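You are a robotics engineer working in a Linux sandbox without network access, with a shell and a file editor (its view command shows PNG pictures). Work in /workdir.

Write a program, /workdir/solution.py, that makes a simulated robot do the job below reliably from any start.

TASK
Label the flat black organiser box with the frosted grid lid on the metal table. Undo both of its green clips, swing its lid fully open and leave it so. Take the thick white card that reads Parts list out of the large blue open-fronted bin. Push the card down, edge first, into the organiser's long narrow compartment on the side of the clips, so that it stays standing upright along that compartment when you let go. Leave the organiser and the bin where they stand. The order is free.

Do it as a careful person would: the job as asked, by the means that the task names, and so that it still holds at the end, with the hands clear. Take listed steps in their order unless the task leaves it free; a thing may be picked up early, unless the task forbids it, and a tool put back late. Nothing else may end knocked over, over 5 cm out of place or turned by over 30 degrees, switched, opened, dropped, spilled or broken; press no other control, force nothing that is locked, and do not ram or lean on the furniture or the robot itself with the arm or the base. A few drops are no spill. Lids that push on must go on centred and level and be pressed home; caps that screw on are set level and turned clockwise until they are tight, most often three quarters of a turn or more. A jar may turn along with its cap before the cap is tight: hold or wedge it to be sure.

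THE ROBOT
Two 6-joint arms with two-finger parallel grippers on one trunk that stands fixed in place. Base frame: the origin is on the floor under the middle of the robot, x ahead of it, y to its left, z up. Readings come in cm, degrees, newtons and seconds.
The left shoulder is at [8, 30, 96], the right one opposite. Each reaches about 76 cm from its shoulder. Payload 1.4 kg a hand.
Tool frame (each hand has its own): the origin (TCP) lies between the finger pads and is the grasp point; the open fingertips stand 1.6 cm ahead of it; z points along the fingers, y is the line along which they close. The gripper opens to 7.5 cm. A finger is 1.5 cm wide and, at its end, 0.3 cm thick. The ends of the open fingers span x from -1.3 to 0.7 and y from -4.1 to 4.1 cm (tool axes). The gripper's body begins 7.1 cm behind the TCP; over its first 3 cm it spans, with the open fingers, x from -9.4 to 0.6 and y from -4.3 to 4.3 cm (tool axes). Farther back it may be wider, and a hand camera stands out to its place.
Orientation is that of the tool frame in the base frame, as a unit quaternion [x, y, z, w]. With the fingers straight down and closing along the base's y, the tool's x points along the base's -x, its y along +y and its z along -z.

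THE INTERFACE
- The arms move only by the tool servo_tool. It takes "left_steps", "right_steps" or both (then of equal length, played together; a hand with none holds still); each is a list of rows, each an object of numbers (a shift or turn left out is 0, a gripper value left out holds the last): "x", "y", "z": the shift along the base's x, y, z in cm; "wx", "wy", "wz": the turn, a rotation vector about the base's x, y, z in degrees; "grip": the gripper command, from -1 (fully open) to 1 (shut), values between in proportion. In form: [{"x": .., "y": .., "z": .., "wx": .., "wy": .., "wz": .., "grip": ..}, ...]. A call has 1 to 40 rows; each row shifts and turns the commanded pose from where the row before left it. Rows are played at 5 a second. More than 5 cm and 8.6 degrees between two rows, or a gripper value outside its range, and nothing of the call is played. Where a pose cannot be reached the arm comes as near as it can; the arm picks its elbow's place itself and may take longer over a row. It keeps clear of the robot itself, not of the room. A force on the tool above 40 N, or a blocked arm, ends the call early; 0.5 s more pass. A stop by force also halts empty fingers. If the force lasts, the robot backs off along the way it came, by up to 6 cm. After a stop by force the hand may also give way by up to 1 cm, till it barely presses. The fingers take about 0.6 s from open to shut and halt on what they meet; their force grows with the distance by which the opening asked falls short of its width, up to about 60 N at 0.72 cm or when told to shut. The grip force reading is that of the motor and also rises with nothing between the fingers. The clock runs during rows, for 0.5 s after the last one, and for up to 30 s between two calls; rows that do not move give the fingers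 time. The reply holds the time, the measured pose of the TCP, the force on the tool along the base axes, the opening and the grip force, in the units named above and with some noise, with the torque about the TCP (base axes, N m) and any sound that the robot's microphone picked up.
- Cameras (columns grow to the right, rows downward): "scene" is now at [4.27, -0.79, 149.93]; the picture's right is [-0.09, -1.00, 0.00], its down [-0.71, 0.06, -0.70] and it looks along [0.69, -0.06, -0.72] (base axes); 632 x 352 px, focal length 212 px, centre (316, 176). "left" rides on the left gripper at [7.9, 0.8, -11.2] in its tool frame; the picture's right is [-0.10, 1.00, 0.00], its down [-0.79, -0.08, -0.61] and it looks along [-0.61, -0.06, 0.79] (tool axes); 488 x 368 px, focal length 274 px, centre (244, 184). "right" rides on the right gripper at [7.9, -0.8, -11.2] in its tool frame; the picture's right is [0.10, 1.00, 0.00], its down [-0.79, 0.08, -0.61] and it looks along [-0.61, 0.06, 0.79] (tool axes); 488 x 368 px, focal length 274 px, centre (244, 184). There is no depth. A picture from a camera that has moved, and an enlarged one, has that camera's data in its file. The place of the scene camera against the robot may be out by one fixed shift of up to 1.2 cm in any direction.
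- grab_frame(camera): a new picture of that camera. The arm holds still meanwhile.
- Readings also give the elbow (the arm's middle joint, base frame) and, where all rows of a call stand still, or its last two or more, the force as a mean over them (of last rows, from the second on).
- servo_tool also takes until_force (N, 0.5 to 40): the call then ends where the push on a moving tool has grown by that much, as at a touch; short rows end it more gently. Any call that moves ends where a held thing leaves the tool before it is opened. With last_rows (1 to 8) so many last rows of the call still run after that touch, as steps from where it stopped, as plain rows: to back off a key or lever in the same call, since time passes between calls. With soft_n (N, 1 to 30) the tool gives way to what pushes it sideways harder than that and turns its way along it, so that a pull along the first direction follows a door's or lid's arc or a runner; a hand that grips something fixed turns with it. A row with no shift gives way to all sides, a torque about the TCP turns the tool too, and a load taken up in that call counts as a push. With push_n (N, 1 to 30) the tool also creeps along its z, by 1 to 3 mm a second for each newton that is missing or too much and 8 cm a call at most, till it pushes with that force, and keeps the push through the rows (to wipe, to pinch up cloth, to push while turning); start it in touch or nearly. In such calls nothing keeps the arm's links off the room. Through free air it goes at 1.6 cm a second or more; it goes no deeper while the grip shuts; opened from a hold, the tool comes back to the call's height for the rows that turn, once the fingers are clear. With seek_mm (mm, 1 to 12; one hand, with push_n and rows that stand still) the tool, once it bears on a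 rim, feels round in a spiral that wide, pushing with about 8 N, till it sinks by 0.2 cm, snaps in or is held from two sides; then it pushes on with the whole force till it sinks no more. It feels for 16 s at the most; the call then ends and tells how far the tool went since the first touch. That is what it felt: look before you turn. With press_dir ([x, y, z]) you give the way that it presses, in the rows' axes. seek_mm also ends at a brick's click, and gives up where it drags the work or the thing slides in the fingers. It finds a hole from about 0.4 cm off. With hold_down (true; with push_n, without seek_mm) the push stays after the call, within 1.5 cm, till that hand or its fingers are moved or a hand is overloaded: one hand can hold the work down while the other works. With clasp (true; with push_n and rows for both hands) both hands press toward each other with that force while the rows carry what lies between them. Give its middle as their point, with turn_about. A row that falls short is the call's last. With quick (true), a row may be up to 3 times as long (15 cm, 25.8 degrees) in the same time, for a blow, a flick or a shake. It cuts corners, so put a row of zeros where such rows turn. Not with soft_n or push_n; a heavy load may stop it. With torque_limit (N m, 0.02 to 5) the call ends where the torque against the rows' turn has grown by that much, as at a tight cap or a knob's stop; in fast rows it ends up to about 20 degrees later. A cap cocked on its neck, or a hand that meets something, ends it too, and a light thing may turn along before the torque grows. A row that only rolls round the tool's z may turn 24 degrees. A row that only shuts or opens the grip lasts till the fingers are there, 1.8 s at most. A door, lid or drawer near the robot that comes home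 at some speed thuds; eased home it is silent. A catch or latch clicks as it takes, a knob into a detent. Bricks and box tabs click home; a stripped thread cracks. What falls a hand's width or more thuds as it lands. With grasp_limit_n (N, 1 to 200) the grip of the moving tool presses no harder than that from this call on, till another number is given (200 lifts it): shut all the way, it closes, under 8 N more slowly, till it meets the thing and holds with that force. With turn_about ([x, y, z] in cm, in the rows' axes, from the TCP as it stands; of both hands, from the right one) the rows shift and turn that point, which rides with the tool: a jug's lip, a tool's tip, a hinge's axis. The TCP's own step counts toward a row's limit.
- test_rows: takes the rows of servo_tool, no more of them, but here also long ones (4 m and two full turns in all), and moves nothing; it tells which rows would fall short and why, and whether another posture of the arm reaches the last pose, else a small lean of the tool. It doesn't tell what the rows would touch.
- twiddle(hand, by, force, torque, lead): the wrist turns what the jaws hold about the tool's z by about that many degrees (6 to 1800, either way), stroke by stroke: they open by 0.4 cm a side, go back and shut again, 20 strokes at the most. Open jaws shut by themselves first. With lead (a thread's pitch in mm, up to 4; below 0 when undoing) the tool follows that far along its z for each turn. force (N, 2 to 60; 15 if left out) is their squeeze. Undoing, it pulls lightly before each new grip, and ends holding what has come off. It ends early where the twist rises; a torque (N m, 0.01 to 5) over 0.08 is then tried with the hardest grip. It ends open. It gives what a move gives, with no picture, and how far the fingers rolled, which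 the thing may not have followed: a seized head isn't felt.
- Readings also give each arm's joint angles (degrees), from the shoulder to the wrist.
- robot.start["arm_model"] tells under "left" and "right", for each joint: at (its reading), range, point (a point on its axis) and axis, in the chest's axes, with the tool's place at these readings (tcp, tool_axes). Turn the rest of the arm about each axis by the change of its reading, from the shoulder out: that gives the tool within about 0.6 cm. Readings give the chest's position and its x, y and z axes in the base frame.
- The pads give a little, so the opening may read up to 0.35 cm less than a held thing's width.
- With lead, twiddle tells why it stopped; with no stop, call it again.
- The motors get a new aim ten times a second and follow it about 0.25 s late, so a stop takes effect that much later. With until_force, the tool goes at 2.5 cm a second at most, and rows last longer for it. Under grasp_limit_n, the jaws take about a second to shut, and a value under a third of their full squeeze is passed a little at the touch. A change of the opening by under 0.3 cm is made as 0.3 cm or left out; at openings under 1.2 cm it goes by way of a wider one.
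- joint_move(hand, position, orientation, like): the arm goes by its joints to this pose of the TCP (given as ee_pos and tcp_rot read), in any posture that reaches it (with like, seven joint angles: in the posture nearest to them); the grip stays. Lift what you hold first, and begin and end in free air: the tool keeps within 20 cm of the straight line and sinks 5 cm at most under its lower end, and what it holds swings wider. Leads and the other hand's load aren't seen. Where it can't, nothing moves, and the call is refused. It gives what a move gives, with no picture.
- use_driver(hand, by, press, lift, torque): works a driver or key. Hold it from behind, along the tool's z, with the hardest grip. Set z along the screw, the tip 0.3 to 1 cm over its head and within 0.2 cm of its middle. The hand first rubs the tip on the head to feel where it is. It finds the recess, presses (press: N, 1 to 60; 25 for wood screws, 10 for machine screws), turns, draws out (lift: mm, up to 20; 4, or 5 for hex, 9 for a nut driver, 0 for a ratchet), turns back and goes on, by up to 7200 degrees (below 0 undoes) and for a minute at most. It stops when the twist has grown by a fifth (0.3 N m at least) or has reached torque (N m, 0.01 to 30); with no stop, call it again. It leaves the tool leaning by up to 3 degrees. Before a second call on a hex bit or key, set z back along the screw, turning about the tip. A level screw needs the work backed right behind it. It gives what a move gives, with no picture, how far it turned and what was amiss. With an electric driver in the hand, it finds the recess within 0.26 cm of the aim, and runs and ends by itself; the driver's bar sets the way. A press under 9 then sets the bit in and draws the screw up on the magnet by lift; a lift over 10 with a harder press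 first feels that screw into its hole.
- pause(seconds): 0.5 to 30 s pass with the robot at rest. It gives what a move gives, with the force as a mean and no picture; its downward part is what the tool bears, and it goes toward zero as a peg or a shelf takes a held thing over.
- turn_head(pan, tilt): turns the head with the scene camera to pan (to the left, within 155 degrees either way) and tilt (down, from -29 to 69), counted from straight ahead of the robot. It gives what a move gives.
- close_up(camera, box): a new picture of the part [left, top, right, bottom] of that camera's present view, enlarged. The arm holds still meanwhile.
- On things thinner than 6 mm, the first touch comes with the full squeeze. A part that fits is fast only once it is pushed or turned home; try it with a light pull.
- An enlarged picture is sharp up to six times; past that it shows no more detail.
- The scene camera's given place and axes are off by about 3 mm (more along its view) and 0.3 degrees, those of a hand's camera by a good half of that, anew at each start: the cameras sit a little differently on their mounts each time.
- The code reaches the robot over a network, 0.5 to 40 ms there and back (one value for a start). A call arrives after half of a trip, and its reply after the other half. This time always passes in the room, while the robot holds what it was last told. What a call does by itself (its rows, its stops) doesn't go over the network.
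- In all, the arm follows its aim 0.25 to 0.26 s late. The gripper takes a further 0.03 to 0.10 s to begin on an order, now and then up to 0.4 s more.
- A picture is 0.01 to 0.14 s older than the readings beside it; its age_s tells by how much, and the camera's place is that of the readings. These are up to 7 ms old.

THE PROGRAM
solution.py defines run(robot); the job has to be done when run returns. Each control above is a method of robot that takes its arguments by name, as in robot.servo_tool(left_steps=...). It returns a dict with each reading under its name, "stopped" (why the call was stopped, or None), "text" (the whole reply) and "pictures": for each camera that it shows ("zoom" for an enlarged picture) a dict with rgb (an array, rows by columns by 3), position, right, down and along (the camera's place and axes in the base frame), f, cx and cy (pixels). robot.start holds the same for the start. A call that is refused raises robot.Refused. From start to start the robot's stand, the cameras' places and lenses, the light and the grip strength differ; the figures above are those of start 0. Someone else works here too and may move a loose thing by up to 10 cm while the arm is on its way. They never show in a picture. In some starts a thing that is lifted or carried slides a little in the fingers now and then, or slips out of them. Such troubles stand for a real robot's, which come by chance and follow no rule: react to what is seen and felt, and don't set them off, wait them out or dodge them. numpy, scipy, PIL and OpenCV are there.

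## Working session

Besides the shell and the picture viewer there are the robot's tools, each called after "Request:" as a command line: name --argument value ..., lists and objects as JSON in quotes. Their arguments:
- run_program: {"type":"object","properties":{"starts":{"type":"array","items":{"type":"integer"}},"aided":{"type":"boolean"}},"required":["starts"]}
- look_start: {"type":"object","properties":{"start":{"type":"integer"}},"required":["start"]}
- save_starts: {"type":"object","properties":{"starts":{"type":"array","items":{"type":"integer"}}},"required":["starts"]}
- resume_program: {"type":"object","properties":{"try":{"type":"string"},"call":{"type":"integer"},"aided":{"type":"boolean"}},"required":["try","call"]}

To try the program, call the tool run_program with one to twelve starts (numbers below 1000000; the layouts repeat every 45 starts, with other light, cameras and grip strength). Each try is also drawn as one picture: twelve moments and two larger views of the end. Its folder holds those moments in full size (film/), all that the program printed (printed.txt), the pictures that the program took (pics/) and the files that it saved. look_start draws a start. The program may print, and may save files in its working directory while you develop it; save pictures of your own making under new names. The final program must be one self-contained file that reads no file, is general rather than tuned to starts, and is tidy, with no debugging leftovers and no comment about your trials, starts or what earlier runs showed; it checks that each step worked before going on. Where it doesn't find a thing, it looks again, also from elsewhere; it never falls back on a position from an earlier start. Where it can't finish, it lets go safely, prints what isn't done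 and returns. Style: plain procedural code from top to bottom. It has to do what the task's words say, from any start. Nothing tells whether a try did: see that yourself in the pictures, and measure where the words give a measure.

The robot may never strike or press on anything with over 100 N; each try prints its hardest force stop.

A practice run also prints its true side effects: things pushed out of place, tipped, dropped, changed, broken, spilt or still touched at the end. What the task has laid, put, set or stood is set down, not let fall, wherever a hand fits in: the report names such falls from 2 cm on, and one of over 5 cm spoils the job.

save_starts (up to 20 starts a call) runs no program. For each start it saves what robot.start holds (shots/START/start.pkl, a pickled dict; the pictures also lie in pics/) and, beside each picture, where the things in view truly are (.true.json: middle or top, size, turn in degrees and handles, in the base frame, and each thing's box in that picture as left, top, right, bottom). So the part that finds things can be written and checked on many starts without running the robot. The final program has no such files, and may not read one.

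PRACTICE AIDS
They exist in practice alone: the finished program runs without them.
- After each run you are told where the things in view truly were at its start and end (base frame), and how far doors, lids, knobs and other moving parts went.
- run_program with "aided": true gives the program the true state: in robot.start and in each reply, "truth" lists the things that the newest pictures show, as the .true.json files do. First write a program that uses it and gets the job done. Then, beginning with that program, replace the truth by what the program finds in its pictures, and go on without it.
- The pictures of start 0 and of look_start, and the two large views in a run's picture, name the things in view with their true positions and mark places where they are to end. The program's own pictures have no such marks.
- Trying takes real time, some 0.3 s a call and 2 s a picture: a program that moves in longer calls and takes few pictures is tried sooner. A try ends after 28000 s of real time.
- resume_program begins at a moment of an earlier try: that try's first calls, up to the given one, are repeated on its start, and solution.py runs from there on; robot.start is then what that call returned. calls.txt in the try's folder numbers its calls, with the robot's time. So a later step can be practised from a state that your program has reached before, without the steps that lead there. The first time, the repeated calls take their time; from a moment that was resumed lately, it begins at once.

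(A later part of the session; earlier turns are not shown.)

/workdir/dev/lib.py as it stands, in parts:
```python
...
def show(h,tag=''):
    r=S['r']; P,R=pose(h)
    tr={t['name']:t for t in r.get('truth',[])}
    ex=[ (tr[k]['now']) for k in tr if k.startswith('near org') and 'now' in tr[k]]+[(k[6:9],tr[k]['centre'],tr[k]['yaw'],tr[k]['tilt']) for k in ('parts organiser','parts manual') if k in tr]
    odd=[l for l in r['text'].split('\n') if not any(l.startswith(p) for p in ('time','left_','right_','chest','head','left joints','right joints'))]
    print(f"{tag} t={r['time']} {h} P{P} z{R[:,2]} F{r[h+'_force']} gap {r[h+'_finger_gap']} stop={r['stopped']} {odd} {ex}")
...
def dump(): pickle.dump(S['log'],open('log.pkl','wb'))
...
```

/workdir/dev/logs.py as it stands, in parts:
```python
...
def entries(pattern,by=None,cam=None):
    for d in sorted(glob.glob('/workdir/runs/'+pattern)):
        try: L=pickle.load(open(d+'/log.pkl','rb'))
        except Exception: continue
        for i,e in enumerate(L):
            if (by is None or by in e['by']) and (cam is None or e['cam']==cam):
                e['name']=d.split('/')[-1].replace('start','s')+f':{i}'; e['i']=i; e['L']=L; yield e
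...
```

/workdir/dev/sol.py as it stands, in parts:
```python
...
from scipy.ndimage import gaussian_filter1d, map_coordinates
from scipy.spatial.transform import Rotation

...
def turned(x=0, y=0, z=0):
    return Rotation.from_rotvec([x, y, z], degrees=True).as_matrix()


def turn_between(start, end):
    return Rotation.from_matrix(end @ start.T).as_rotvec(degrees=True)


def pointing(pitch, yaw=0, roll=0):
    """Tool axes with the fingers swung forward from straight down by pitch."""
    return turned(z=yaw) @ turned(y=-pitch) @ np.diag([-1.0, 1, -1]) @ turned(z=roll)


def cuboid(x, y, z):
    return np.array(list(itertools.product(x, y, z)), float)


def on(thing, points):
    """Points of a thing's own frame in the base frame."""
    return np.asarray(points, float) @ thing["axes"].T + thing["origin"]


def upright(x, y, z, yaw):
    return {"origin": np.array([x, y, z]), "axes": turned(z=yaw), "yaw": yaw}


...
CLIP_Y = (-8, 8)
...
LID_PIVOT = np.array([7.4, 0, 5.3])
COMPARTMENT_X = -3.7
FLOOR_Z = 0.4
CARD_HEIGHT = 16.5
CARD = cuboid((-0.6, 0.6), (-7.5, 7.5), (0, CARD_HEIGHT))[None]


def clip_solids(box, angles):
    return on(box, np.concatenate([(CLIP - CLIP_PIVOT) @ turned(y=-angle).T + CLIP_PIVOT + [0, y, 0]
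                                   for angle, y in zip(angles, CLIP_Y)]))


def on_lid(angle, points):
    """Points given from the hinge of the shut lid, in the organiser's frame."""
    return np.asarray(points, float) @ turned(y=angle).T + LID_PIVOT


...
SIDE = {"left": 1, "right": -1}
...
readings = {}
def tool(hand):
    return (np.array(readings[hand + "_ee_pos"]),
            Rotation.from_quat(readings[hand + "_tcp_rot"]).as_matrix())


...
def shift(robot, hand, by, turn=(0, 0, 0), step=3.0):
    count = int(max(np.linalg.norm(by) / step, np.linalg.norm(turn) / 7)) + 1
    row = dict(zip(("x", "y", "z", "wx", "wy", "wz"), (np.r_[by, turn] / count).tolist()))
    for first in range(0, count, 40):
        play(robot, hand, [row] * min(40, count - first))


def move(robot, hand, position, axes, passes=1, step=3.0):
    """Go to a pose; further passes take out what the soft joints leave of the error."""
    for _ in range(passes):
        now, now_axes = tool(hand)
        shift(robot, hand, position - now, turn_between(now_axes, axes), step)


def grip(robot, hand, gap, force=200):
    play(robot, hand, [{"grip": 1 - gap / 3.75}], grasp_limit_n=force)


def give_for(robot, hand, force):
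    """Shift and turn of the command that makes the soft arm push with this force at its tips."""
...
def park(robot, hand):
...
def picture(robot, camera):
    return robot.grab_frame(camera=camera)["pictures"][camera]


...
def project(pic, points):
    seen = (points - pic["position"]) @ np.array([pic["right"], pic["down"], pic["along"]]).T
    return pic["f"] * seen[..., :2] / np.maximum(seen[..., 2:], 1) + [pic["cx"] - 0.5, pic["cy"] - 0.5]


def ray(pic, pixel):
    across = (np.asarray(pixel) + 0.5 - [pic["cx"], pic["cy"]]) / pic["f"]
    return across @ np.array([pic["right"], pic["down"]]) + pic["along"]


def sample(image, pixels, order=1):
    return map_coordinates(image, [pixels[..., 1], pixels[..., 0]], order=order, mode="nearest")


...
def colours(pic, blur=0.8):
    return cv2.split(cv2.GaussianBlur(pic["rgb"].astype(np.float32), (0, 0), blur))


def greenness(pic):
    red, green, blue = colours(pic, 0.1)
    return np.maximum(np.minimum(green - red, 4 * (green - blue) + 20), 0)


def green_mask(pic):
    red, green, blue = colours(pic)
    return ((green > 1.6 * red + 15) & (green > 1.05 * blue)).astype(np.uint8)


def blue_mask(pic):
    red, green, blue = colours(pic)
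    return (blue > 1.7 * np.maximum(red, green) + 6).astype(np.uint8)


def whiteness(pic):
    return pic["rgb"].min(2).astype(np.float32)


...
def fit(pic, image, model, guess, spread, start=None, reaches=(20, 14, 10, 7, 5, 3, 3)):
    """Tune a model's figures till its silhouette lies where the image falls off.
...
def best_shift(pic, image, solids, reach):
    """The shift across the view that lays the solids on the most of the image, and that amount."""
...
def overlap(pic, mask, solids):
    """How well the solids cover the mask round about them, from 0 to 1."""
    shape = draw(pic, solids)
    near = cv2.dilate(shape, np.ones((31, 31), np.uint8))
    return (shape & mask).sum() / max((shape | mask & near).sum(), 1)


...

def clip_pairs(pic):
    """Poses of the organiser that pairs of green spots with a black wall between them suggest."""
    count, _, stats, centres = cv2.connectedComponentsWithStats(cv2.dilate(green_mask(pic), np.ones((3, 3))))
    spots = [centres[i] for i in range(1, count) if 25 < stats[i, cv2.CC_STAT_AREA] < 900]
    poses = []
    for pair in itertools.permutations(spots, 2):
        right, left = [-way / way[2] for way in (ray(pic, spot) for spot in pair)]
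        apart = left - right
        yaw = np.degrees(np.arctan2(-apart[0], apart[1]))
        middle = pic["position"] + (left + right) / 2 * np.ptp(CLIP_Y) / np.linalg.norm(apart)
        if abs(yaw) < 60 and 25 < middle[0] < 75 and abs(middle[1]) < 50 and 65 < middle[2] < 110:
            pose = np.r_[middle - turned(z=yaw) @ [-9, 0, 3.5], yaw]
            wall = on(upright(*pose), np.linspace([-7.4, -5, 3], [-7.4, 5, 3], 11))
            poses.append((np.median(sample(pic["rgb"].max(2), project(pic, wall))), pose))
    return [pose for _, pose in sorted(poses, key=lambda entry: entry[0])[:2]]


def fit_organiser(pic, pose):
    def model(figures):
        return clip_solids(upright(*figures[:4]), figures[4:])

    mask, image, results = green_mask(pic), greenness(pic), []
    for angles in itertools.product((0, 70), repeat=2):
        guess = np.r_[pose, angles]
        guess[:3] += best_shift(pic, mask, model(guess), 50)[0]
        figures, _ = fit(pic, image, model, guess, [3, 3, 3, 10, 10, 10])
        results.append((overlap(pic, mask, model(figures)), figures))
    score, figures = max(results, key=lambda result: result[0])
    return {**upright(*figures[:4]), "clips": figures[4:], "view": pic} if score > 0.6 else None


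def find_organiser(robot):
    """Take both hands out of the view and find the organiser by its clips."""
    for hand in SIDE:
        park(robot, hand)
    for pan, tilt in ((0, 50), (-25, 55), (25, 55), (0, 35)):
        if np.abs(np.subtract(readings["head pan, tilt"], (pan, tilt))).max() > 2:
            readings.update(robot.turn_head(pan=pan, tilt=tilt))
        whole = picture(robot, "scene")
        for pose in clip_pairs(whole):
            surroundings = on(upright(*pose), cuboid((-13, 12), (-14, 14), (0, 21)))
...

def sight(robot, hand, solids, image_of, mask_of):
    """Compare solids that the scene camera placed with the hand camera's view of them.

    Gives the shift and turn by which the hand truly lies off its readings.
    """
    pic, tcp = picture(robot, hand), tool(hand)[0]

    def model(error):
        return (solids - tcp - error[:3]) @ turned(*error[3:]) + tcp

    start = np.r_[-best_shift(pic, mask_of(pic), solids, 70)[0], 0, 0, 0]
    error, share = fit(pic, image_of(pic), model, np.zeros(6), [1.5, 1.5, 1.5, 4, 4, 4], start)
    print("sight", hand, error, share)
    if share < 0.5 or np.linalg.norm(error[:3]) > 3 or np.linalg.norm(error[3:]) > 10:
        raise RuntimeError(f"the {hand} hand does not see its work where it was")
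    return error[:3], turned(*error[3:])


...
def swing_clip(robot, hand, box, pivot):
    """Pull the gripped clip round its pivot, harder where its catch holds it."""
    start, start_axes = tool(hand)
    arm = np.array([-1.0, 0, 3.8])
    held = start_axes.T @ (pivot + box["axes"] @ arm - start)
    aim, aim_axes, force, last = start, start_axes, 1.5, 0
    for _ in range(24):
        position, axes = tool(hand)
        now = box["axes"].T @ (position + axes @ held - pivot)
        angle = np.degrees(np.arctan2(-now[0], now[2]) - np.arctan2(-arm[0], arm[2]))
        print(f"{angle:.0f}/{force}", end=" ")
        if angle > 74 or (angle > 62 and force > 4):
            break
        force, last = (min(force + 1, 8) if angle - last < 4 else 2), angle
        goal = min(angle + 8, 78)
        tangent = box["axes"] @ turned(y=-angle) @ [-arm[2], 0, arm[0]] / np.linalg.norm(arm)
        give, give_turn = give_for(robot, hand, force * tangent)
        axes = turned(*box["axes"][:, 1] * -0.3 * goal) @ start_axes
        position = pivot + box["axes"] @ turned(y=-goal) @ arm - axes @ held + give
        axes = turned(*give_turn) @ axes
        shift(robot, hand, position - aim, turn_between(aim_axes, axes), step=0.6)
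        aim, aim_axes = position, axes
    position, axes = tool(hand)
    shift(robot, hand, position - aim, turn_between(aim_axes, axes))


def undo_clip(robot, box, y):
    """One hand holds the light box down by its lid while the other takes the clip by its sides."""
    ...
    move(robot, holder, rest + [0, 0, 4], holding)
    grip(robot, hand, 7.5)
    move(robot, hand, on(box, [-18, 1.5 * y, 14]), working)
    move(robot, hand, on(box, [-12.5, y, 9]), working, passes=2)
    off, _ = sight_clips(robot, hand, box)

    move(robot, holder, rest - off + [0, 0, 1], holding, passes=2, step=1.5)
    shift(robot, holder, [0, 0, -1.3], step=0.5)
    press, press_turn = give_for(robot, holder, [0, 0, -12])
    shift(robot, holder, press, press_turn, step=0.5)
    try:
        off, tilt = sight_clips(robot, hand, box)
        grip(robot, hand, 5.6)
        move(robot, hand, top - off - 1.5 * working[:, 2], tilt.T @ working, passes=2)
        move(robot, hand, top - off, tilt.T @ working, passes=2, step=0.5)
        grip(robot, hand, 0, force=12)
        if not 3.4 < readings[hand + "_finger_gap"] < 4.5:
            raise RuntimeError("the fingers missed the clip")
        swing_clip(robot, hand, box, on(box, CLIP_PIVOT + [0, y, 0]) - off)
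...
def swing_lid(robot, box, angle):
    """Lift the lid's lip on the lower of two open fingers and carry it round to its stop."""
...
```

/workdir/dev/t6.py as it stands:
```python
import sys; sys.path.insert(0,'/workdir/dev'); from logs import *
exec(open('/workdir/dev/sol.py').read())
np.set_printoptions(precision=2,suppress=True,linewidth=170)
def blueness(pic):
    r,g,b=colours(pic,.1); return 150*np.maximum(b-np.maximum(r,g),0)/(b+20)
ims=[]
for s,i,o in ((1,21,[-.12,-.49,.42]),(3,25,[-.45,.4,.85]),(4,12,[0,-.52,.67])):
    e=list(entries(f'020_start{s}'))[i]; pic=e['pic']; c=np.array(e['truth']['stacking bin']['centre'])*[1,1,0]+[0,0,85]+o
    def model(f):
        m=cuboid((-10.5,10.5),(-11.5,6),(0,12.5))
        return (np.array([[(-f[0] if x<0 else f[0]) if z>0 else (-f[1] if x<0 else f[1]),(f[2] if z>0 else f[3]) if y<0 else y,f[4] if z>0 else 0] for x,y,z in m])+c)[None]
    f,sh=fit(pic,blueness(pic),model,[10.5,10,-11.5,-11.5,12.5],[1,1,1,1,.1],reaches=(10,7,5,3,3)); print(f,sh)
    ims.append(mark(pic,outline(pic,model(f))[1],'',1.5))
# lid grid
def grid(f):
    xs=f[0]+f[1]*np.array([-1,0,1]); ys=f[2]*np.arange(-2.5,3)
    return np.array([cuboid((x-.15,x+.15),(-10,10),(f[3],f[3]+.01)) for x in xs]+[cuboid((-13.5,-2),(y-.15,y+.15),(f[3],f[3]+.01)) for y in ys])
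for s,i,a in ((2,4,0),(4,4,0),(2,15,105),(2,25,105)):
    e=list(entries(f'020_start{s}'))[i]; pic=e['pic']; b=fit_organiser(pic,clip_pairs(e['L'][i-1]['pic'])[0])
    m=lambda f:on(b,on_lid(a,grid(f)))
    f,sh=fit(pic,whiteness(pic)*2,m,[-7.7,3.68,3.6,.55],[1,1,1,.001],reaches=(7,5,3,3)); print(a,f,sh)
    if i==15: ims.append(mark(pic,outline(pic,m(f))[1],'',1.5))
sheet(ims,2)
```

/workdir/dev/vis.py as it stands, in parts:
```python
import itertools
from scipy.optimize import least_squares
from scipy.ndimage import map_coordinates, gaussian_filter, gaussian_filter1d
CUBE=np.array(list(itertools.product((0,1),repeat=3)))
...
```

View /workdir/tmp/a.png

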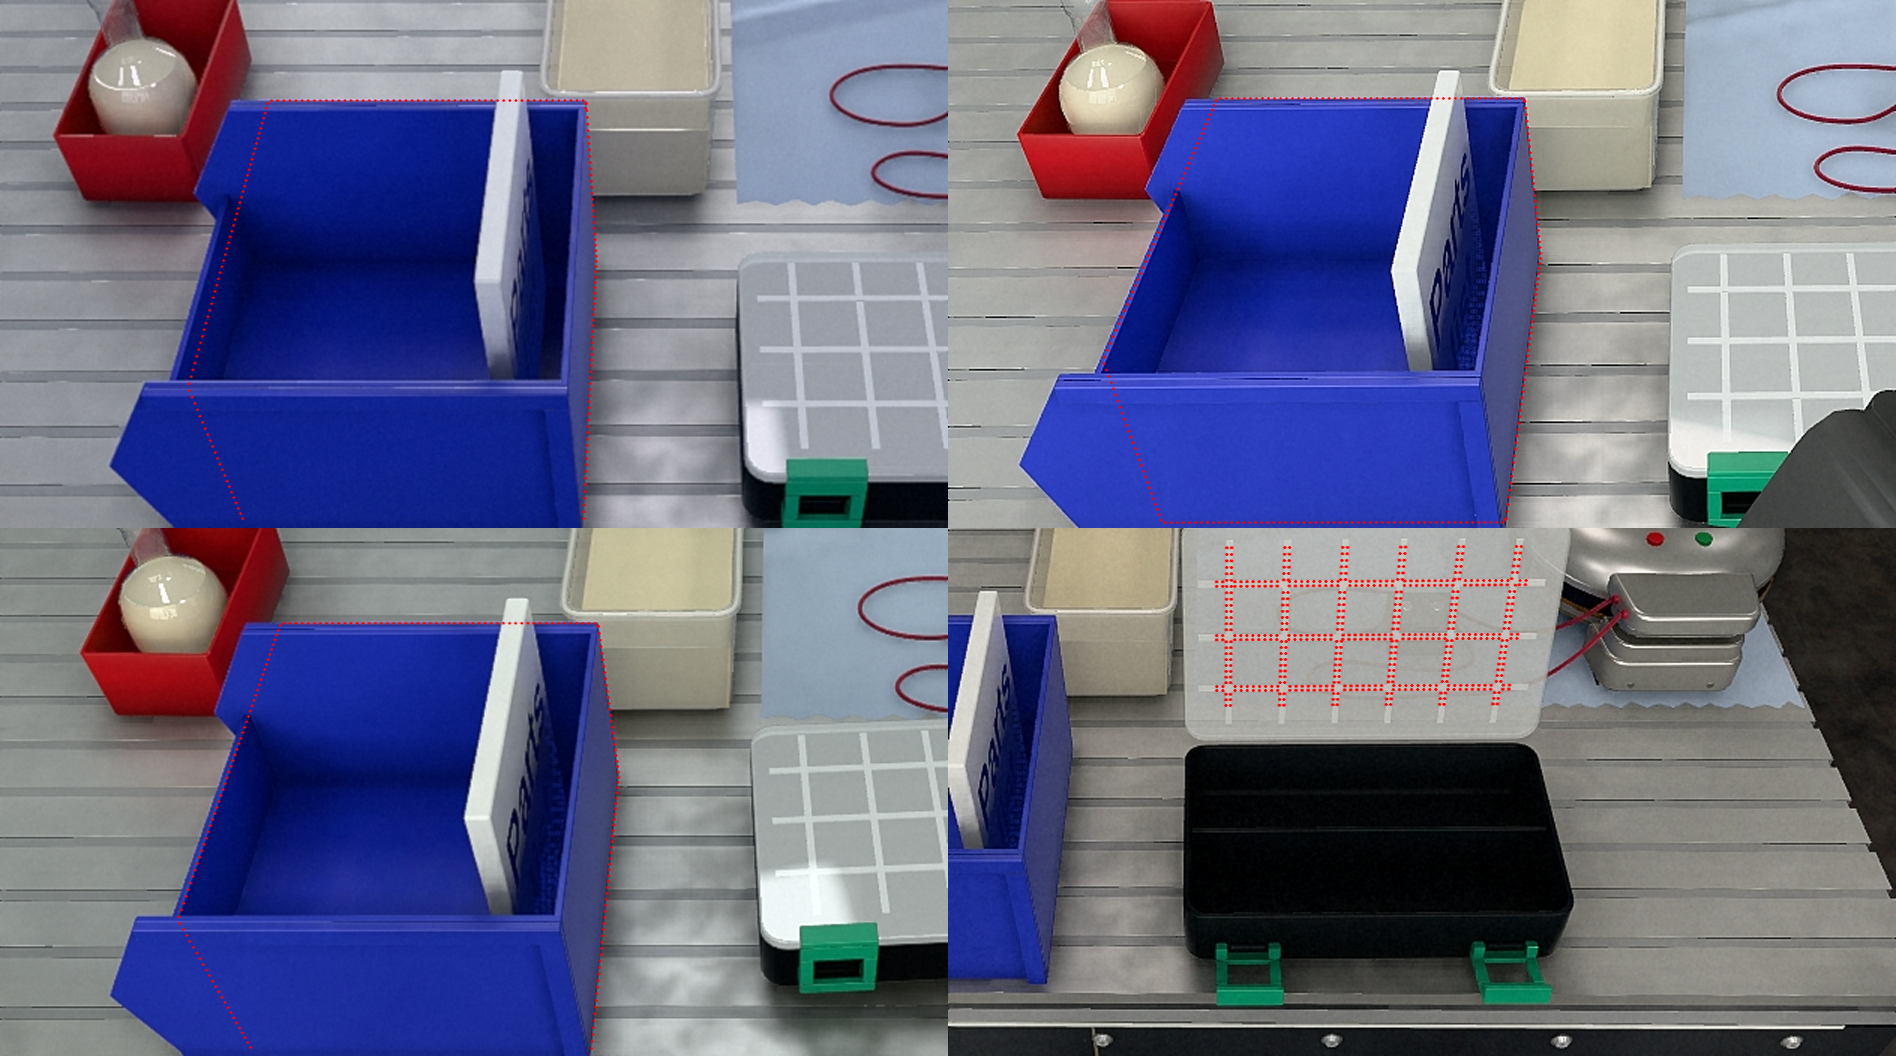

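```bash
cd /workdir; python3 - <<'E'
s=open('dev/sol.py').read()
def rep(a,b,n=1):
    global s
    assert s.count(a)>=1,a
    s=s.replace(a,b)
rep('from scipy.spatial','from scipy.optimize import least_squares\nfrom scipy.spatial')
rep('''COMPARTMENT_X = -3.7
FLOOR_Z = 0.4
CARD_HEIGHT = 16.5
CARD = cuboid((-0.6, 0.6), (-7.5, 7.5), (0, CARD_HEIGHT))[None]
''','''LID_GRID = np.vstack([np.linspace([x, -10, 0.3], [x, 10, 0.3], 30) for x in (-11.1, -7.4, -3.7)]
                     + [np.linspace([-13, y, 0.3], [-2, y, 0.3], 15) for y in 3.6 * np.arange(-2.5, 3)])
COMPARTMENT_X = -3.7
FLOOR_Z = 0.4
RIM_Z = 5.0
BIN = cuboid((-10.3, 10.3), (-11.55, 7.5), (0, 12.5))[None]

# The card's frame: origin in the middle of its lower edge, the lettered face toward -x.
CARD_EDGES = np.array([cuboid((-0.6, 0.6), (-7.5, 7.5), (16.45, 16.5)),
                       cuboid((-0.6, 0.6), (7.45, 7.5), (8, 16.5))])
LETTERS = np.array([[-0.6, y, z] for y, z in (
    (4.98, 11.5), (1.56, 10.62), (-0.72, 10.93), (-2.72, 11.0), (-5.05, 10.72),
    (3.07, 5.56), (1.61, 5.03), (1.62, 7.13), (-0.58, 5.02), (-2.86, 5.32))])
CARD_GRIP = np.array([0, 2.7, 14.8])
CARD_WEIGHT = 2.0
''')
rep('''def whiteness(pic):
    return pic["rgb"].min(2).astype(np.float32)
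''','''def blueness(pic):
    red, green, blue = colours(pic, 0.1)
    return 150 * np.maximum(blue - np.maximum(red, green), 0) / (blue + 20)


def whiteness(pic):
    return pic["rgb"].min(2).astype(np.float32)


def white_in_bin(pic):
    """Whiteness inside the outline of the largest blue patch."""
    contours, _ = cv2.findContours(blue_mask(pic), cv2.RETR_EXTERNAL, cv2.CHAIN_APPROX_SIMPLE)
    inside = np.zeros(pic["rgb"].shape[:2], np.uint8)
    if contours:
        cv2.fillConvexPoly(inside, cv2.convexHull(max(contours, key=cv2.contourArea)), 1)
    return whiteness(pic) * cv2.erode(inside, np.ones((5, 5)))


def patches(mask, least, most=np.inf):
    """Middles of a mask's patches of this size, the largest first."""
    _, _, stats, middles = cv2.connectedComponentsWithStats(mask.astype(np.uint8))
    areas = stats[:, cv2.CC_STAT_AREA]
    return middles[[i for i in np.argsort(-areas) if i and least < areas[i] < most]]
''')
a=s.index('def clip_pairs'); b=s.index('def sight(')
s=s[:a]+'''def clip_pairs(pic):
    """Pairs of green spots that may be the clips, with the pose they suggest; darkest wall first."""
    pairs = []
    for spots in itertools.permutations(patches(cv2.dilate(green_mask(pic), np.ones((3, 3))), 25, 900), 2):
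        right, left = [-way / way[2] for way in ray(pic, spots)]
        apart = left - right
        yaw = np.degrees(np.arctan2(-apart[0], apart[1]))
        middle = pic["position"] + (left + right) / 2 * np.ptp(CLIP_Y) / np.linalg.norm(apart)
        if abs(yaw) < 60 and 25 < middle[0] < 75 and abs(middle[1]) < 50 and 65 < middle[2] < 110:
            pose = np.r_[middle - turned(z=yaw) @ [-9, 0, 3.5], yaw]
            wall = on(upright(*pose), np.linspace([-7.4, -5, 3], [-7.4, 5, 3], 11))
            pairs.append((np.median(sample(pic["rgb"].max(2), project(pic, wall))), spots, pose))
    return [pair[1:] for pair in sorted(pairs, key=lambda pair: pair[0])[:2]]


def fit_organiser(whole, spots, pose, pic):
    """Fit the clips in an enlarged picture, trying each of them shut and undone."""
    def model(figures):
        return clip_solids(upright(*figures[:4]), figures[4:])

    def off_the_spots(trial, angles):
        return (project(whole, model(np.r_[trial, angles]).reshape(2, -1, 3).mean(1)) - spots).ravel()

    mask, image, results = green_mask(pic), greenness(pic), []
    for angles in itertools.product((0, 72), repeat=2):
        guess = np.r_[least_squares(off_the_spots, pose, args=(angles,)).x, angles]
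        guess[:3] += best_shift(pic, mask, model(guess), 20)[0]
        figures, _ = fit(pic, image, model, guess, [3, 3, 3, 10, 10, 10], reaches=(10, 10, 7, 7, 5, 5, 3, 3))
        results.append((overlap(pic, mask, model(figures)), figures))
    score, figures = max(results, key=lambda result: result[0])
    return {**upright(*figures[:4]), "clips": figures[4:], "whole": whole, "view": pic} if score > 0.6 else None


def see_organiser(robot):
    """The organiser as the scene camera shows it now, or None."""
    whole = picture(robot, "scene")
    for spots, pose in clip_pairs(whole):
        surroundings = on(upright(*pose), cuboid((-12, 8), (-14, 14), (0, 27)))
        box = fit_organiser(whole, spots, pose, close_up(robot, whole, surroundings))
        if box:
            return box
    return None


def find_organiser(robot):
    """Take both hands out of the view and look for the organiser, turning the head if need be."""
    for hand in SIDE:
        park(robot, hand)
    for pan, tilt in ((0, 50), (-25, 55), (25, 55), (0, 35)):
        if np.abs(np.subtract(readings["head pan, tilt"], (pan, tilt))).max() > 2:
            readings.update(robot.turn_head(pan=pan, tilt=tilt))
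        box = see_organiser(robot)
        if box:
            return box
    raise RuntimeError("the organiser was not found")


def lid_angle(box):
    """The opening at which the lid's grid covers the thin bright lines of the picture."""
    pic = box["view"]
    lines = cv2.morphologyEx(cv2.GaussianBlur(whiteness(pic), (0, 0), 1), cv2.MORPH_TOPHAT, np.ones((11, 11)))
    lines = cv2.GaussianBlur(np.minimum(lines, 25), (0, 0), 1.5)
    return max(range(112), key=lambda angle: sample(lines, project(pic, on(box, on_lid(angle, LID_GRID)))).mean())


def fit_card_in_bin(pic, bin_):
    """Search the bin for the card's white top and near edge, then fit them."""
    line = np.vstack([np.linspace([0, -4, 16.5], [0, 7.5, 16.5], 20), np.linspace([0, 7.5, 16], [0, 7.5, 9], 10)])
    feet = on(bin_, cuboid(np.arange(-6, 6.1, 0.5), np.arange(-13, 11, 0.4), [FLOOR_Z]))[:, None]
    white, trials = cv2.GaussianBlur(white_in_bin(pic), (0, 0), 2), []
    for yaw in range(45, 136, 5):
        middle, left, right = [sample(white, project(pic, feet + (line + [x, 0, 0]) @ turned(z=yaw).T)).mean(1)
                               for x in (0, 1.3, -1.3)]
        scores = middle - 0.6 * left - 0.3 * right
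        trials.append((scores.max(), np.r_[feet[scores.argmax(), 0], yaw, 0]))
    score, guess = max(trials, key=lambda trial: trial[0])

    def card(figures):
        return {**upright(*figures[:4]), "axes": turned(z=figures[3]) @ turned(y=figures[4])}

    figures, share = fit(pic, whiteness(pic), lambda figures: on(card(figures), CARD_EDGES), guess,
                         [2, 2, 0.02, 8, 8], reaches=(8, 8, 6, 5, 3, 3))
    return card(figures) if score > 50 and share > 0.4 else None


def find_bin_and_card(robot, box):
    """The large blue bin on the organiser's table, and the card that stands in it."""
    whole, table = box["whole"], box["origin"][2]
    for way in ray(whole, patches(blue_mask(whole), 800)):
        middle = whole["position"] + way * (table + 6 - whole["position"][2]) / way[2]
        if not (way[2] < 0 and 30 < middle[0] < 80 and abs(middle[1]) < 60):
            continue
        pic = close_up(robot, whole, middle + cuboid((-13, 13), (-16, 16), (-6, 10)))
        guess = np.r_[middle[:2], table, 0]
        fits = [fit(pic, blueness(pic), lambda figures: on(upright(*figures), BIN), guess + [0, 0, 0, yaw],
                    [5, 5, 0.02, 15], reaches=(40, 30, 20, 14, 10, 7, 5, 3)) for yaw in (-20, 0, 20)]
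        figures, share = max(fits, key=lambda result: result[1])
        card = fit_card_in_bin(pic, upright(*figures)) if share > 0.4 else None
        if card:
            return upright(*figures), card
    raise RuntimeError("no card was found standing in the bin")


def read_card(pic, expected):
    """The card's pose from the middles of its printed letters, or None if they are not seen."""
    grey = np.mean(colours(pic, 0.6), axis=0)
    paper = cv2.morphologyEx(grey, cv2.MORPH_CLOSE, np.ones((19, 19)))
    spots = patches((grey < 0.55 * paper) & (paper > 70), 10, 1500)
    middle = LETTERS.mean(0)
    spots = spots[np.linalg.norm(spots - project(pic, on(expected, middle)), axis=1) < 0.2 * pic["f"]]
    if len(spots) < 7:
        return None

    def card(change):
        axes = expected["axes"] @ turned(*change[3:])
        return {"origin": on(expected, middle) + change[:3] - axes @ middle, "axes": axes}

    def pair_up(pixels):
        distances = np.linalg.norm(pixels[..., None, :] - spots, axis=-1)
        return spots[distances.argmin(-1)], distances.min(-1)

    trials = []
    for droop, lean in itertools.product(range(-32, 33, 4), (-12, -6, 0, 6, 12)):
        pixels = project(pic, on(card(np.r_[0, 0, 0, droop, lean, 0]), LETTERS))
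        matches, distances = pair_up(pixels + (spots - pixels[[3, 8], None]).reshape(-1, 1, 2))
        costs = np.minimum(distances, 12).sum(1)
        trials.append((costs.min(), matches[costs.argmin()], distances[costs.argmin()]))
    _, matches, distances = min(trials, key=lambda trial: trial[0])
    change = np.zeros(6)
    for limit in (12, 4, 1.5):
        good = distances < limit
        if good.sum() < 7:
            return None
        change = least_squares(lambda trial: (project(pic, on(card(trial), LETTERS)) - matches)[good].ravel(),
                               change, loss="soft_l1", f_scale=0.5).x
        matches, distances = pair_up(project(pic, on(card(change), LETTERS)))
    return card(change)


'''+s[b:]
rep('''    print("sight", hand, error, share)
''','')
rep('''        print(f"{angle:.0f}/{force}", end=" ")
''','')
rep('''    press, press_turn = give_for(robot, holder, [0, 0, -12])
''','''    press, press_turn = give_for(robot, holder, [0, 0, -12])
    press, press_turn = np.array([press, press_turn]) * min(1, 8.5 / np.linalg.norm(press))
''')
rep('''    if share < 0.5 or''','''    if share < 0.45 or''')
s+='''

# ---------------------------------------------------------------- the card

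def take_card(robot, bin_, card):
    """Grip the card by its faces near its upper corner and lift it out; gives its pose in the hand."""
    axes = card["axes"] @ pointing(80, -90)
    hold = on(card, CARD_GRIP)
    back = card["axes"][:, 1]
    grip(robot, "left", 7.5)
    move(robot, "left", hold + 15 * back + [0, 0, 8], pointing(40, card["yaw"] - 90))
    move(robot, "left", hold + 10 * back + [0, 0, 7], pointing(40, card["yaw"] - 90), passes=2)
    sight(robot, "left", on(card, CARD_EDGES), whiteness, white_in_bin)
    move(robot, "left", hold + 8 * back + [0, 0, 1], axes, passes=2)
    off, tilt = sight(robot, "left", on(bin_, BIN), blueness, blue_mask)
    grip(robot, "left", 5.5)
    move(robot, "left", hold - off, tilt.T @ axes, passes=2, step=1.5)
    grip(robot, "left", 0)
    if not 0.9 < readings["left_finger_gap"] < 1.35:
        raise RuntimeError("the fingers do not hold the card alone")
    position, axes = tool("left")
    sag, sag_turn = give_for(robot, "left", [0, 0, CARD_WEIGHT])
    shift(robot, "left", sag + [0, 0, 2], sag_turn, step=0.7)
    for height in (4, 16):
        move(robot, "left", position + [0, 0, height], axes, step=1.5)
    return {"origin": axes.T @ (card["origin"] - off - position), "axes": axes.T @ card["axes"]}


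def stance(box, card):
    """The card's foot, and its droop, lean and twist, in the organiser's frame."""
    return (box["axes"].T @ (card["origin"] - box["origin"]),
            box["axes"].T @ turn_between(box["axes"], card["axes"]))


def carry_card(robot, box, held, y, height, passes=2, step=1.5):
    """Bring the card upright over the compartment with its lower edge at this height."""
    axes = box["axes"] @ held["axes"].T
    move(robot, "left", on(box, [COMPARTMENT_X, y, height]) - axes @ held["origin"], axes, passes, step)


def see_held_card(robot, held):
    """Measure the organiser and the card in one picture; gives them and the card's pose in the hand."""
    position, axes = tool("left")
    for _ in range(2):
        box = see_organiser(robot)
        card = box and read_card(box["view"], {"origin": position + axes @ held["origin"],
                                               "axes": axes @ held["axes"]})
        if card:
            return box, card, {"origin": axes.T @ (card["origin"] - position), "axes": axes.T @ card["axes"]}
    raise RuntimeError("the card is not seen over the organiser")


def stand_card(robot, box, held):
    """Lower the card into the compartment, plumb it, push it to the floor and let go once it stands."""
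    y = -0.5
    carry_card(robot, box, held, y + 6, 14, passes=1, step=3)
    carry_card(robot, box, held, y, RIM_Z + 3)
    box, card, held = see_held_card(robot, held)
    carry_card(robot, box, held, y, RIM_Z + 1.5)
    for _ in range(8):
        carry_card(robot, box, held, y, FLOOR_Z + 1.2, step=1)
        box, card, held = see_held_card(robot, held)
        foot, (droop, lean, twist) = stance(box, card)
        if abs(lean) > 1.2 or abs(droop) > 2 or abs(twist) > 4 or abs(foot[0] - COMPARTMENT_X) > 1:
            continue
        press, press_turn = give_for(robot, "left", [0, 0, -CARD_WEIGHT - 1])
        shift(robot, "left", press + [0, 0, FLOOR_Z - foot[2]], press_turn, step=0.3)
        box, card, _ = see_held_card(robot, held)
        foot, (droop, lean, twist) = stance(box, card)
        if abs(lean) < 2.2 and foot[2] < FLOOR_Z + 0.6:
            for gap in (1.8, 2.6, 7.5):
                grip(robot, "left", gap)
            robot.pause(seconds=1)
            box, card, held = see_held_card(robot, held)
            if stands(box, card):
                shift(robot, "left", [0, 0, 8], step=1.5)
                return
            grip(robot, "left", 0)
        shift(robot, "left", -press, -press_turn, step=0.5)
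    raise RuntimeError("the card would not stand")


def stands(box, card):
    foot, (droop, lean, twist) = stance(box, card)
    return (abs(foot[0] - COMPARTMENT_X) < 2.5 and abs(foot[1]) < 4.5 and foot[2] < FLOOR_Z + 1
            and max(abs(droop), abs(lean)) < 4 and abs(twist) < 12)


# ---------------------------------------------------------------- the job

def run(robot):
    readings.update(robot.start)
    for _ in range(6):
        box = find_organiser(robot)
        shut = [y for y, angle in zip(CLIP_Y, box["clips"]) if angle < 55]
        if not shut:
            break
        try:
            undo_clip(robot, box, shut[0])
        except RuntimeError as trouble:
            print(trouble)
    else:
        return
    for _ in range(4):
        angle = lid_angle(box)
        if angle > 98:
            break
        try:
            swing_lid(robot, box, angle)
        except RuntimeError as trouble:
            print(trouble)
        box = find_organiser(robot)
    else:
        return
    for _ in range(4):
        try:
            held = take_card(robot, *find_bin_and_card(robot, box))
            stand_card(robot, box, held)
            break
        except RuntimeError as trouble:
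            print(trouble)
            if 0.9 < readings["left_finger_gap"] < 1.35:
                return
            grip(robot, "left", 7.5)
            shift(robot, "left", [0, 0, 5])
            box = find_organiser(robot)
    box = find_organiser(robot)
    card = read_card(box["view"], {"origin": on(box, [COMPARTMENT_X, 0, FLOOR_Z]), "axes": box["axes"]})
    print("done" if card and stands(box, card) else "not done")
'''
open('dev/sol.py','w').write(s)
E
cat > dev/dbg.py <<'E'


import pickle, inspect, builtins
np.set_printoptions(precision=2,suppress=True,linewidth=170)
LOG=[]; TRUTH={}; TR=open('trace.txt','w')
def tr(*a): builtins.print(f"{readings.get('time',0):5.0f}",*a,file=TR,flush=True)
def print(*a): builtins.print(*a); tr('PRINT',*a)
def tr_truth(*names):
    T=TRUTH; g=lambda n,*k:' '.join(str(T[n].get(x)) for x in k) if n in T else ''
    d=dict(clips=g('near organiser front clip','now')+' '+g('near organiser rear clip','now'),lid=g('near organiser lid','now'),org=g('parts organiser','centre','yaw','tilt'),bin=g('stacking bin','centre','yaw'),card=g('parts manual','centre','yaw','tilt','foot_top_z'))
    return '| '+' '.join(f'{n} {d[n]}' for n in names) if T else ''
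class Spy:
    def __init__(s,r): s.r=r; s.start=dict(r.start); s.Refused=r.Refused; s.start.setdefault('arm_model',None); s.note(r.start,'start')
    def note(s,rep,name):
        for t in rep.get('truth') or []:
            old=TRUTH.get(t['name'])
            if old and t['name'] in('parts organiser','stacking bin','parts manual') and np.linalg.norm(np.subtract(old['centre'],t['centre']))>1.0 and not(t['name']=='parts manual' and 0.7<rep.get('left_finger_gap',readings['left_finger_gap'])<1.6):
                tr('JUMP',t['name'],old['centre'],'->',t['centre'],t['yaw'],t['tilt'],'L',rep.get('left_ee_pos'),'R',rep.get('right_ee_pos'))
            TRUTH[t['name']]=t
        by=[f.function for f in inspect.stack(0)[2:9]]
        for c,p in (rep.get('pictures') or {}).items():
            LOG.append(dict(cam=c,pic=p,r={k:v for k,v in readings.items() if k not in('pictures','truth','text')},truth=dict(TRUTH),by=by))
        if name=='servo_tool':
            odd=[l for l in rep['text'].split('\n') if not l.startswith(('time','left_','right_','chest','head','left joints','right joints','stops so far'))]
            if odd: tr('NOTE',[b for b in by if b not in('play','shift','move','w','g')][:1],' '.join(odd)[:200])
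            if 'take_card' in by or 'stand_card' in by: tr('   .',rep['left_ee_pos'],rep['left_finger_gap'],tr_truth('card'))
    def __getattr__(s,n):
        f=getattr(s.r,n)
        def g(**k):
            rep=f(**k); s.note(rep,n); return rep
        return g
def wrap(name,show):
    f=globals()[name]
    def w(*a,**k):
        r=f(*a,**k); t=show(r,*a)
        if t: tr(name,t)
        return r
    globals()[name]=w
LAST={}
wrap('fit',lambda r,*a:LAST.update(fit=r))
_sight=sight
def sight(*a):
    try: return _sight(*a)
    finally: tr('sight',a[1],a[3].__name__,LAST['fit'][0],round(LAST['fit'][1],2))
wrap('find_organiser',lambda b,*a:f"{b['origin']} {b['yaw']:.1f} {b['clips']} {tr_truth('org','clips','lid')}")
wrap('lid_angle',lambda r,*a:str(r))
wrap('find_bin_and_card',lambda r,*a:f"{r[0]['origin']} {r[0]['yaw']:.1f} {r[1]['origin']} {turn_between(turned(z=90),r[1]['axes'])} {LAST['fit'][1]:.2f} {tr_truth('bin','card')}")
wrap('stance',lambda r,*a:f"{r[0]} {r[1]} {tr_truth('card')}" if inspect.stack(0)[2].function!='stands' or 1 else '')
_run=run
def run(robot):
    try: _run(Spy(robot))
    finally:
        tr('END',tr_truth('org','clips','lid','bin','card')); pickle.dump(LOG,open('log.pkl','wb'))
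E
cat > dev/t3.py <<'E'
import sys,time; sys.path.insert(0,'/workdir/dev'); from logs import *
exec(open('/workdir/dev/sol.py').read())
np.set_printoptions(precision=2,suppress=True,linewidth=170)
for e in entries('020_start[24]','find_organiser','zoom'):
    whole=e['L'][e['i']-1]['pic']; t=time.time(); b=fit_organiser(whole,*clip_pairs(whole)[0],e['pic'])
    print(e['name'],b['origin'],round(b['yaw'],1),b['clips'],lid_angle(b),round(time.time()-t,1))
class R:
    def close_up(s,**k): return {'pictures':{'zoom':s.pic}}
for s,i in ((1,21),(3,25),(4,12)):
    e=list(entries(f'020_start{s}'))[i]; r=R(); r.pic=e['pic']; whole=e['L'][i-2]['pic']; b=fit_organiser(whole,*clip_pairs(whole)[0],e['L'][i-1]['pic'])
    t=time.time(); bn,c=find_bin_and_card(r,b); o=b['origin']-e['truth']['parts organiser']['centre']+[0,0,2.5]
    print(o,bn['origin']-o,bn['yaw'],c['origin']-o,turn_between(turned(z=90),c['axes']),time.time()-t)
for s,i in ((1,24),(4,15),(4,16)):
    e=list(entries(f'020_start{s}'))[i]; t=time.time(); m=e['truth']['parts manual']; c=read_card(e['pic'],upright(*(np.array(m['centre'])-[0,1,8.25]),0))
    print(c and (on(c,[0,0,8.25]),turn_between(np.eye(3),c['axes'])),m['centre'],m['yaw'],m['tilt'],time.time()-t)
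E
python3 dev/t3.py; cat dev/sol.py dev/dbg.py > solution.py
```

```text
020_s2:4 [ 54.02 -10.14  85.87] -0.2 [-0.01 -0.09] 0 0.3
020_s2:8 [ 54.01 -10.24  86.11] -0.3 [75.65  0.1 ] 0 0.2
020_s2:12 [ 54.04 -10.25  86.16] -0.4 [76.07 75.71] 0 0.2
020_s2:15 [ 54.56 -10.23  86.15] 0.4 [75.45 75.38] 104 0.2
020_s2:25 [ 64.13 -18.82  86.14] -48.4 [75.41 75.18] 105 0.2
020_s4:4 [ 48.99 -10.52  85.68] 0.2 [ 0.15 -0.18] 0 0.2
020_s4:8 [ 48.95 -10.55  85.87] 0.1 [74.71  0.01] 0 0.2
020_s4:11 [ 53.14 -10.7   85.83] 3.2 [75.51  0.38] 0 0.2
020_s4:21 [ 53.17 -10.71  85.82] 3.3 [75.6   0.21] 0 0.2
[-0.25 -0.42  0.52] [55.9  16.91 85.  ] -0.02222932254853627 [56.44  8.77 85.4 ] [-0.42  0.   -0.21] 0.339749813079834
[-0.61  0.25  0.9 ] [60.51 21.95 85.  ] 0.3559301519583372 [60.8  14.02 85.4 ] [0.41 0.   0.07] 0.21582269668579102
[-0.06 -0.5   0.83] [50.72 21.9  85.  ] 0.06367837394696066 [50.59 13.58 85.4 ] [-0.86 -0.    0.02] 0.29112792015075684
(array([ 50.52, -16.98,  99.74]), array([ 1.07, -3.62, -0.83])) [50.5, -16.4, 99.6] 179.0 4 0.07715272903442383
(array([ 50.87, -11.72, 100.12]), array([ 0.4 , -0.56,  0.34])) [50.5, -11.1, 99.8] -180.0 1 0.07888603210449219
(array([ 51.02, -12.55,  99.3 ]), array([-0.59, -4.51, -0.94])) [50.7, -11.9, 99.1] 179.0 5 0.08453178405761719
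```

Request:
run_program --starts '[1,3,4]' --aided true

```text
start 1: the program ran to its end; ended at 173 s after 148 calls; force stops 0; side effects: none; picture: runs/021_start1/film.png
truly, at the start (base frame, cm): near organiser front clip middle [45.7, -23.0, 89.3], turned to 0.0 degrees (shut 0.0, open 75.0); near organiser rear clip middle [45.7, -7.0, 89.3], turned to 0.0 degrees (shut 0.0, open 75.0); near organiser lid middle [53.6, -15.0, 90.4], turned to -0.0 degrees (shut 0.0, open 105.0); parts manual middle [56.0, 8.9, 93.6], turned -90.0 degrees; parts organiser middle [54.0, -15.0, 87.5], turned 0.0 degrees; stacking bin middle [56.0, 17.0, 91.2], turned -90.0 degrees; front pull cord middle [73.7, -22.5, 86.1]; lid pull block middle [78.5, -21.2, 86.8], turned -90.0 degrees; cabinet latch middle [42.6, 54.7, 59.5], turned to -0.0 degrees (shut 0.0, open 90.0); rear pull cord middle [80.5, -21.0, 86.2]; control cabinet door middle [43.0, 32.1, 47.0], turned to 0.0 degrees (shut 0.0, open 115.0)
truly, at the end (base frame, cm): near organiser front clip middle [44.4, -23.0, 87.0], turned to 75.0 degrees (shut 0.0, open 75.0); near organiser rear clip middle [44.3, -7.0, 87.0], turned to 75.0 degrees (shut 0.0, open 75.0); near organiser lid middle [63.7, -14.8, 97.8], turned to 105.0 degrees (shut 0.0, open 105.0); parts manual middle [49.5, -14.8, 93.6], turned -179.0 degrees; near organiser compartment top [50.5, -14.9, 85.4], turned 0.0 degrees; parts organiser middle [54.2, -14.9, 87.5], turned 0.0 degrees; stacking bin middle [56.0, 17.0, 91.2], turned -90.0 degrees
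truly, parts that move: near organiser front clip turns from 0 (shut) to 75 (open) degrees: 0 at the start, 0 to 75 on the way, 75 at the end; near organiser rear clip turns from 0 (shut) to 75 (open) degrees: 0 at the start, 0 to 75 on the way, 75 at the end; near organiser lid turns from 0 (shut) to 105 (open) degrees: -0 at the start, -0 to 105 on the way, 105 at the end; cabinet latch turns from 0 (shut) to 90 (open) degrees: -0 at the start, -0 to -0 on the way, -0 at the end; control cabinet door turns from 0 (shut) to 115 (open) degrees: 0 at the start, 0 to 0 on the way, 0 at the end; waffle iron lid turns from 0 (shut) to 100 (open) degrees: -0 at the start, -0 to -0 on the way, -0 at the end; browning dial turns from 0 (shut) to 240 (open) degrees: 0 at the start, 0 to 0 on the way, 0 at the end
done

start 3: the program ran to its end; ended at 186 s after 165 calls; force stops 0; side effects: none; picture: runs/021_start3/film.png
truly, at the start (base frame, cm): near organiser front clip middle [50.7, -18.0, 89.3], turned to 0.0 degrees (shut 0.0, open 75.0); near organiser rear clip middle [50.7, -2.0, 89.3], turned to 0.0 degrees (shut 0.0, open 75.0); near organiser lid middle [58.6, -10.0, 90.4], turned to -0.0 degrees (shut 0.0, open 105.0); parts manual middle [61.0, 13.9, 93.6], turned -90.0 degrees; near organiser compartment top [55.3, -10.0, 85.4], turned 0.0 degrees; stacking bin middle [61.0, 22.0, 91.2], turned -90.0 degrees; parts organiser middle [59.0, -10.0, 87.5], turned 0.0 degrees; front pull cord middle [78.7, -17.5, 86.1]; cabinet latch middle [47.6, 59.7, 59.5], turned to -0.0 degrees (shut 0.0, open 90.0); control cabinet door middle [48.0, 37.1, 47.0], turned to 0.0 degrees (shut 0.0, open 115.0); round flask middle [81.8, 39.5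, 91.8], turned -90.0 degrees
truly, at the end (base frame, cm): near organiser front clip middle [49.5, -18.2, 87.5], turned to 62.7 degrees (shut 0.0, open 75.0); near organiser rear clip middle [49.3, -2.2, 87.0], turned to 75.0 degrees (shut 0.0, open 75.0); near organiser lid middle [68.7, -9.9, 97.8], turned to 105.0 degrees (shut 0.0, open 105.0); parts manual middle [61.0, 13.9, 93.6], turned -90.0 degrees; near organiser compartment top [55.5, -10.1, 85.4], turned 1.0 degrees; stacking bin middle [61.0, 22.0, 91.2], turned -90.0 degrees
truly, parts that move: near organiser front clip turns from 0 (shut) to 75 (open) degrees: 0 at the start, 0 to 62.7 on the way, 62.7 at the end; near organiser rear clip turns from 0 (shut) to 75 (open) degrees: 0 at the start, 0 to 75 on the way, 75 at the end; near organiser lid turns from 0 (shut) to 105 (open) degrees: -0 at the start, -0 to 105 on the way, 105 at the end; cabinet latch turns from 0 (shut) to 90 (open) degrees: -0 at the start, -0 to -0 on the way, -0 at the end; control cabinet door turns from 0 (shut) to 115 (open) degrees: 0 at the start, 0 to 0 on the way, 0 at the end; waffle iron lid turns from 0 (shut) to 100 (open) degrees: -0 at the start, -0 to -0 on the way, -0 at the end; browning dial turns from 0 (shut) to 240 (open) degrees: 0 at the start, 0 to 0 on the way, 0 at the end
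the left hand does not see its work where it was
the left hand does not see its work where it was
the left hand does not see its work where it was
the left hand does not see its work where it was
not done

start 4: the program ran to its end; ended at 168 s after 146 calls; force stops 0; side effects: none; picture: runs/021_start4/film.png
truly, at the start (base frame, cm): near organiser front clip middle [40.7, -18.0, 89.3], turned to 0.0 degrees (shut 0.0, open 75.0); near organiser rear clip middle [40.7, -2.0, 89.3], turned to 0.0 degrees (shut 0.0, open 75.0); near organiser lid middle [48.6, -10.0, 90.4], turned to -0.0 degrees (shut 0.0, open 105.0); parts manual middle [51.0, 13.9, 93.6], turned -90.0 degrees; parts organiser middle [49.0, -10.0, 87.5], turned 0.0 degrees; stacking bin middle [51.0, 22.0, 91.2], turned -90.0 degrees; front pull cord middle [68.7, -17.5, 86.1]; lid pull block middle [73.5, -16.2, 86.8], turned -90.0 degrees; rear pull cord middle [75.5, -16.0, 86.2]; waffle iron lid middle [79.5, -34.6, 92.5], turned to -0.0 degrees (shut 0.0, open 100.0); waffle iron middle [79.9, -34.6, 87.7], turned -90.0 degrees; browning dial middle [80.5, -34.6, 95.4], turned to 0.0 degrees (shut 0.0, open 240.0); cabinet latch middle [37.6, 59.7, 59.5], turned to -0.0 degrees (shut 0.0, open 90.0); round flask middle [71.8, 39.5, 91.8], turned -90.0 degrees; control cabinet door middle [38.0, 37.1, 47.0], turned to 0.0 degrees (shut 0.0, open 115.0); paper towel middle [82.8, -34.0, 85.0], its own corners [[65.8, -23.0, 85.0], [65.8, -45.0, 85.0], [99.8, -45.0, 85.0], [99.8, -23.0, 85.0]], 100% lying open
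truly, at the end (base frame, cm): near organiser front clip middle [39.3, -18.0, 87.2], turned to 71.6 degrees (shut 0.0, open 75.0); near organiser rear clip middle [39.3, -2.0, 87.0], turned to 75.0 degrees (shut 0.0, open 75.0); near organiser lid middle [58.7, -10.0, 97.8], turned to 105.0 degrees (shut 0.0, open 105.0); parts manual middle [44.7, -10.4, 93.6], turned -180.0 degrees; near organiser compartment top [45.4, -10.0, 85.4], turned 0.0 degrees; stacking bin middle [51.0, 22.0, 91.2], turned -90.0 degrees; parts organiser middle [49.1, -10.0, 87.5], turned 0.0 degrees
truly, parts that move: near organiser front clip turns from 0 (shut) to 75 (open) degrees: 0 at the start, 0 to 71.6 on the way, 71.6 at the end; near organiser rear clip turns from 0 (shut) to 75 (open) degrees: 0 at the start, 0 to 75 on the way, 75 at the end; near organiser lid turns from 0 (shut) to 105 (open) degrees: -0 at the start, -0 to 105 on the way, 105 at the end; waffle iron lid turns from 0 (shut) to 100 (open) degrees: -0 at the start, -0 to -0 on the way, -0 at the end; browning dial turns from 0 (shut) to 240 (open) degrees: 0 at the start, 0 to 0 on the way, 0 at the end; cabinet latch turns from 0 (shut) to 90 (open) degrees: -0 at the start, -0 to -0 on the way, -0 at the end; control cabinet door turns from 0 (shut) to 115 (open) degrees: 0 at the start, 0 to 0 on the way, 0 at the end
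done
```

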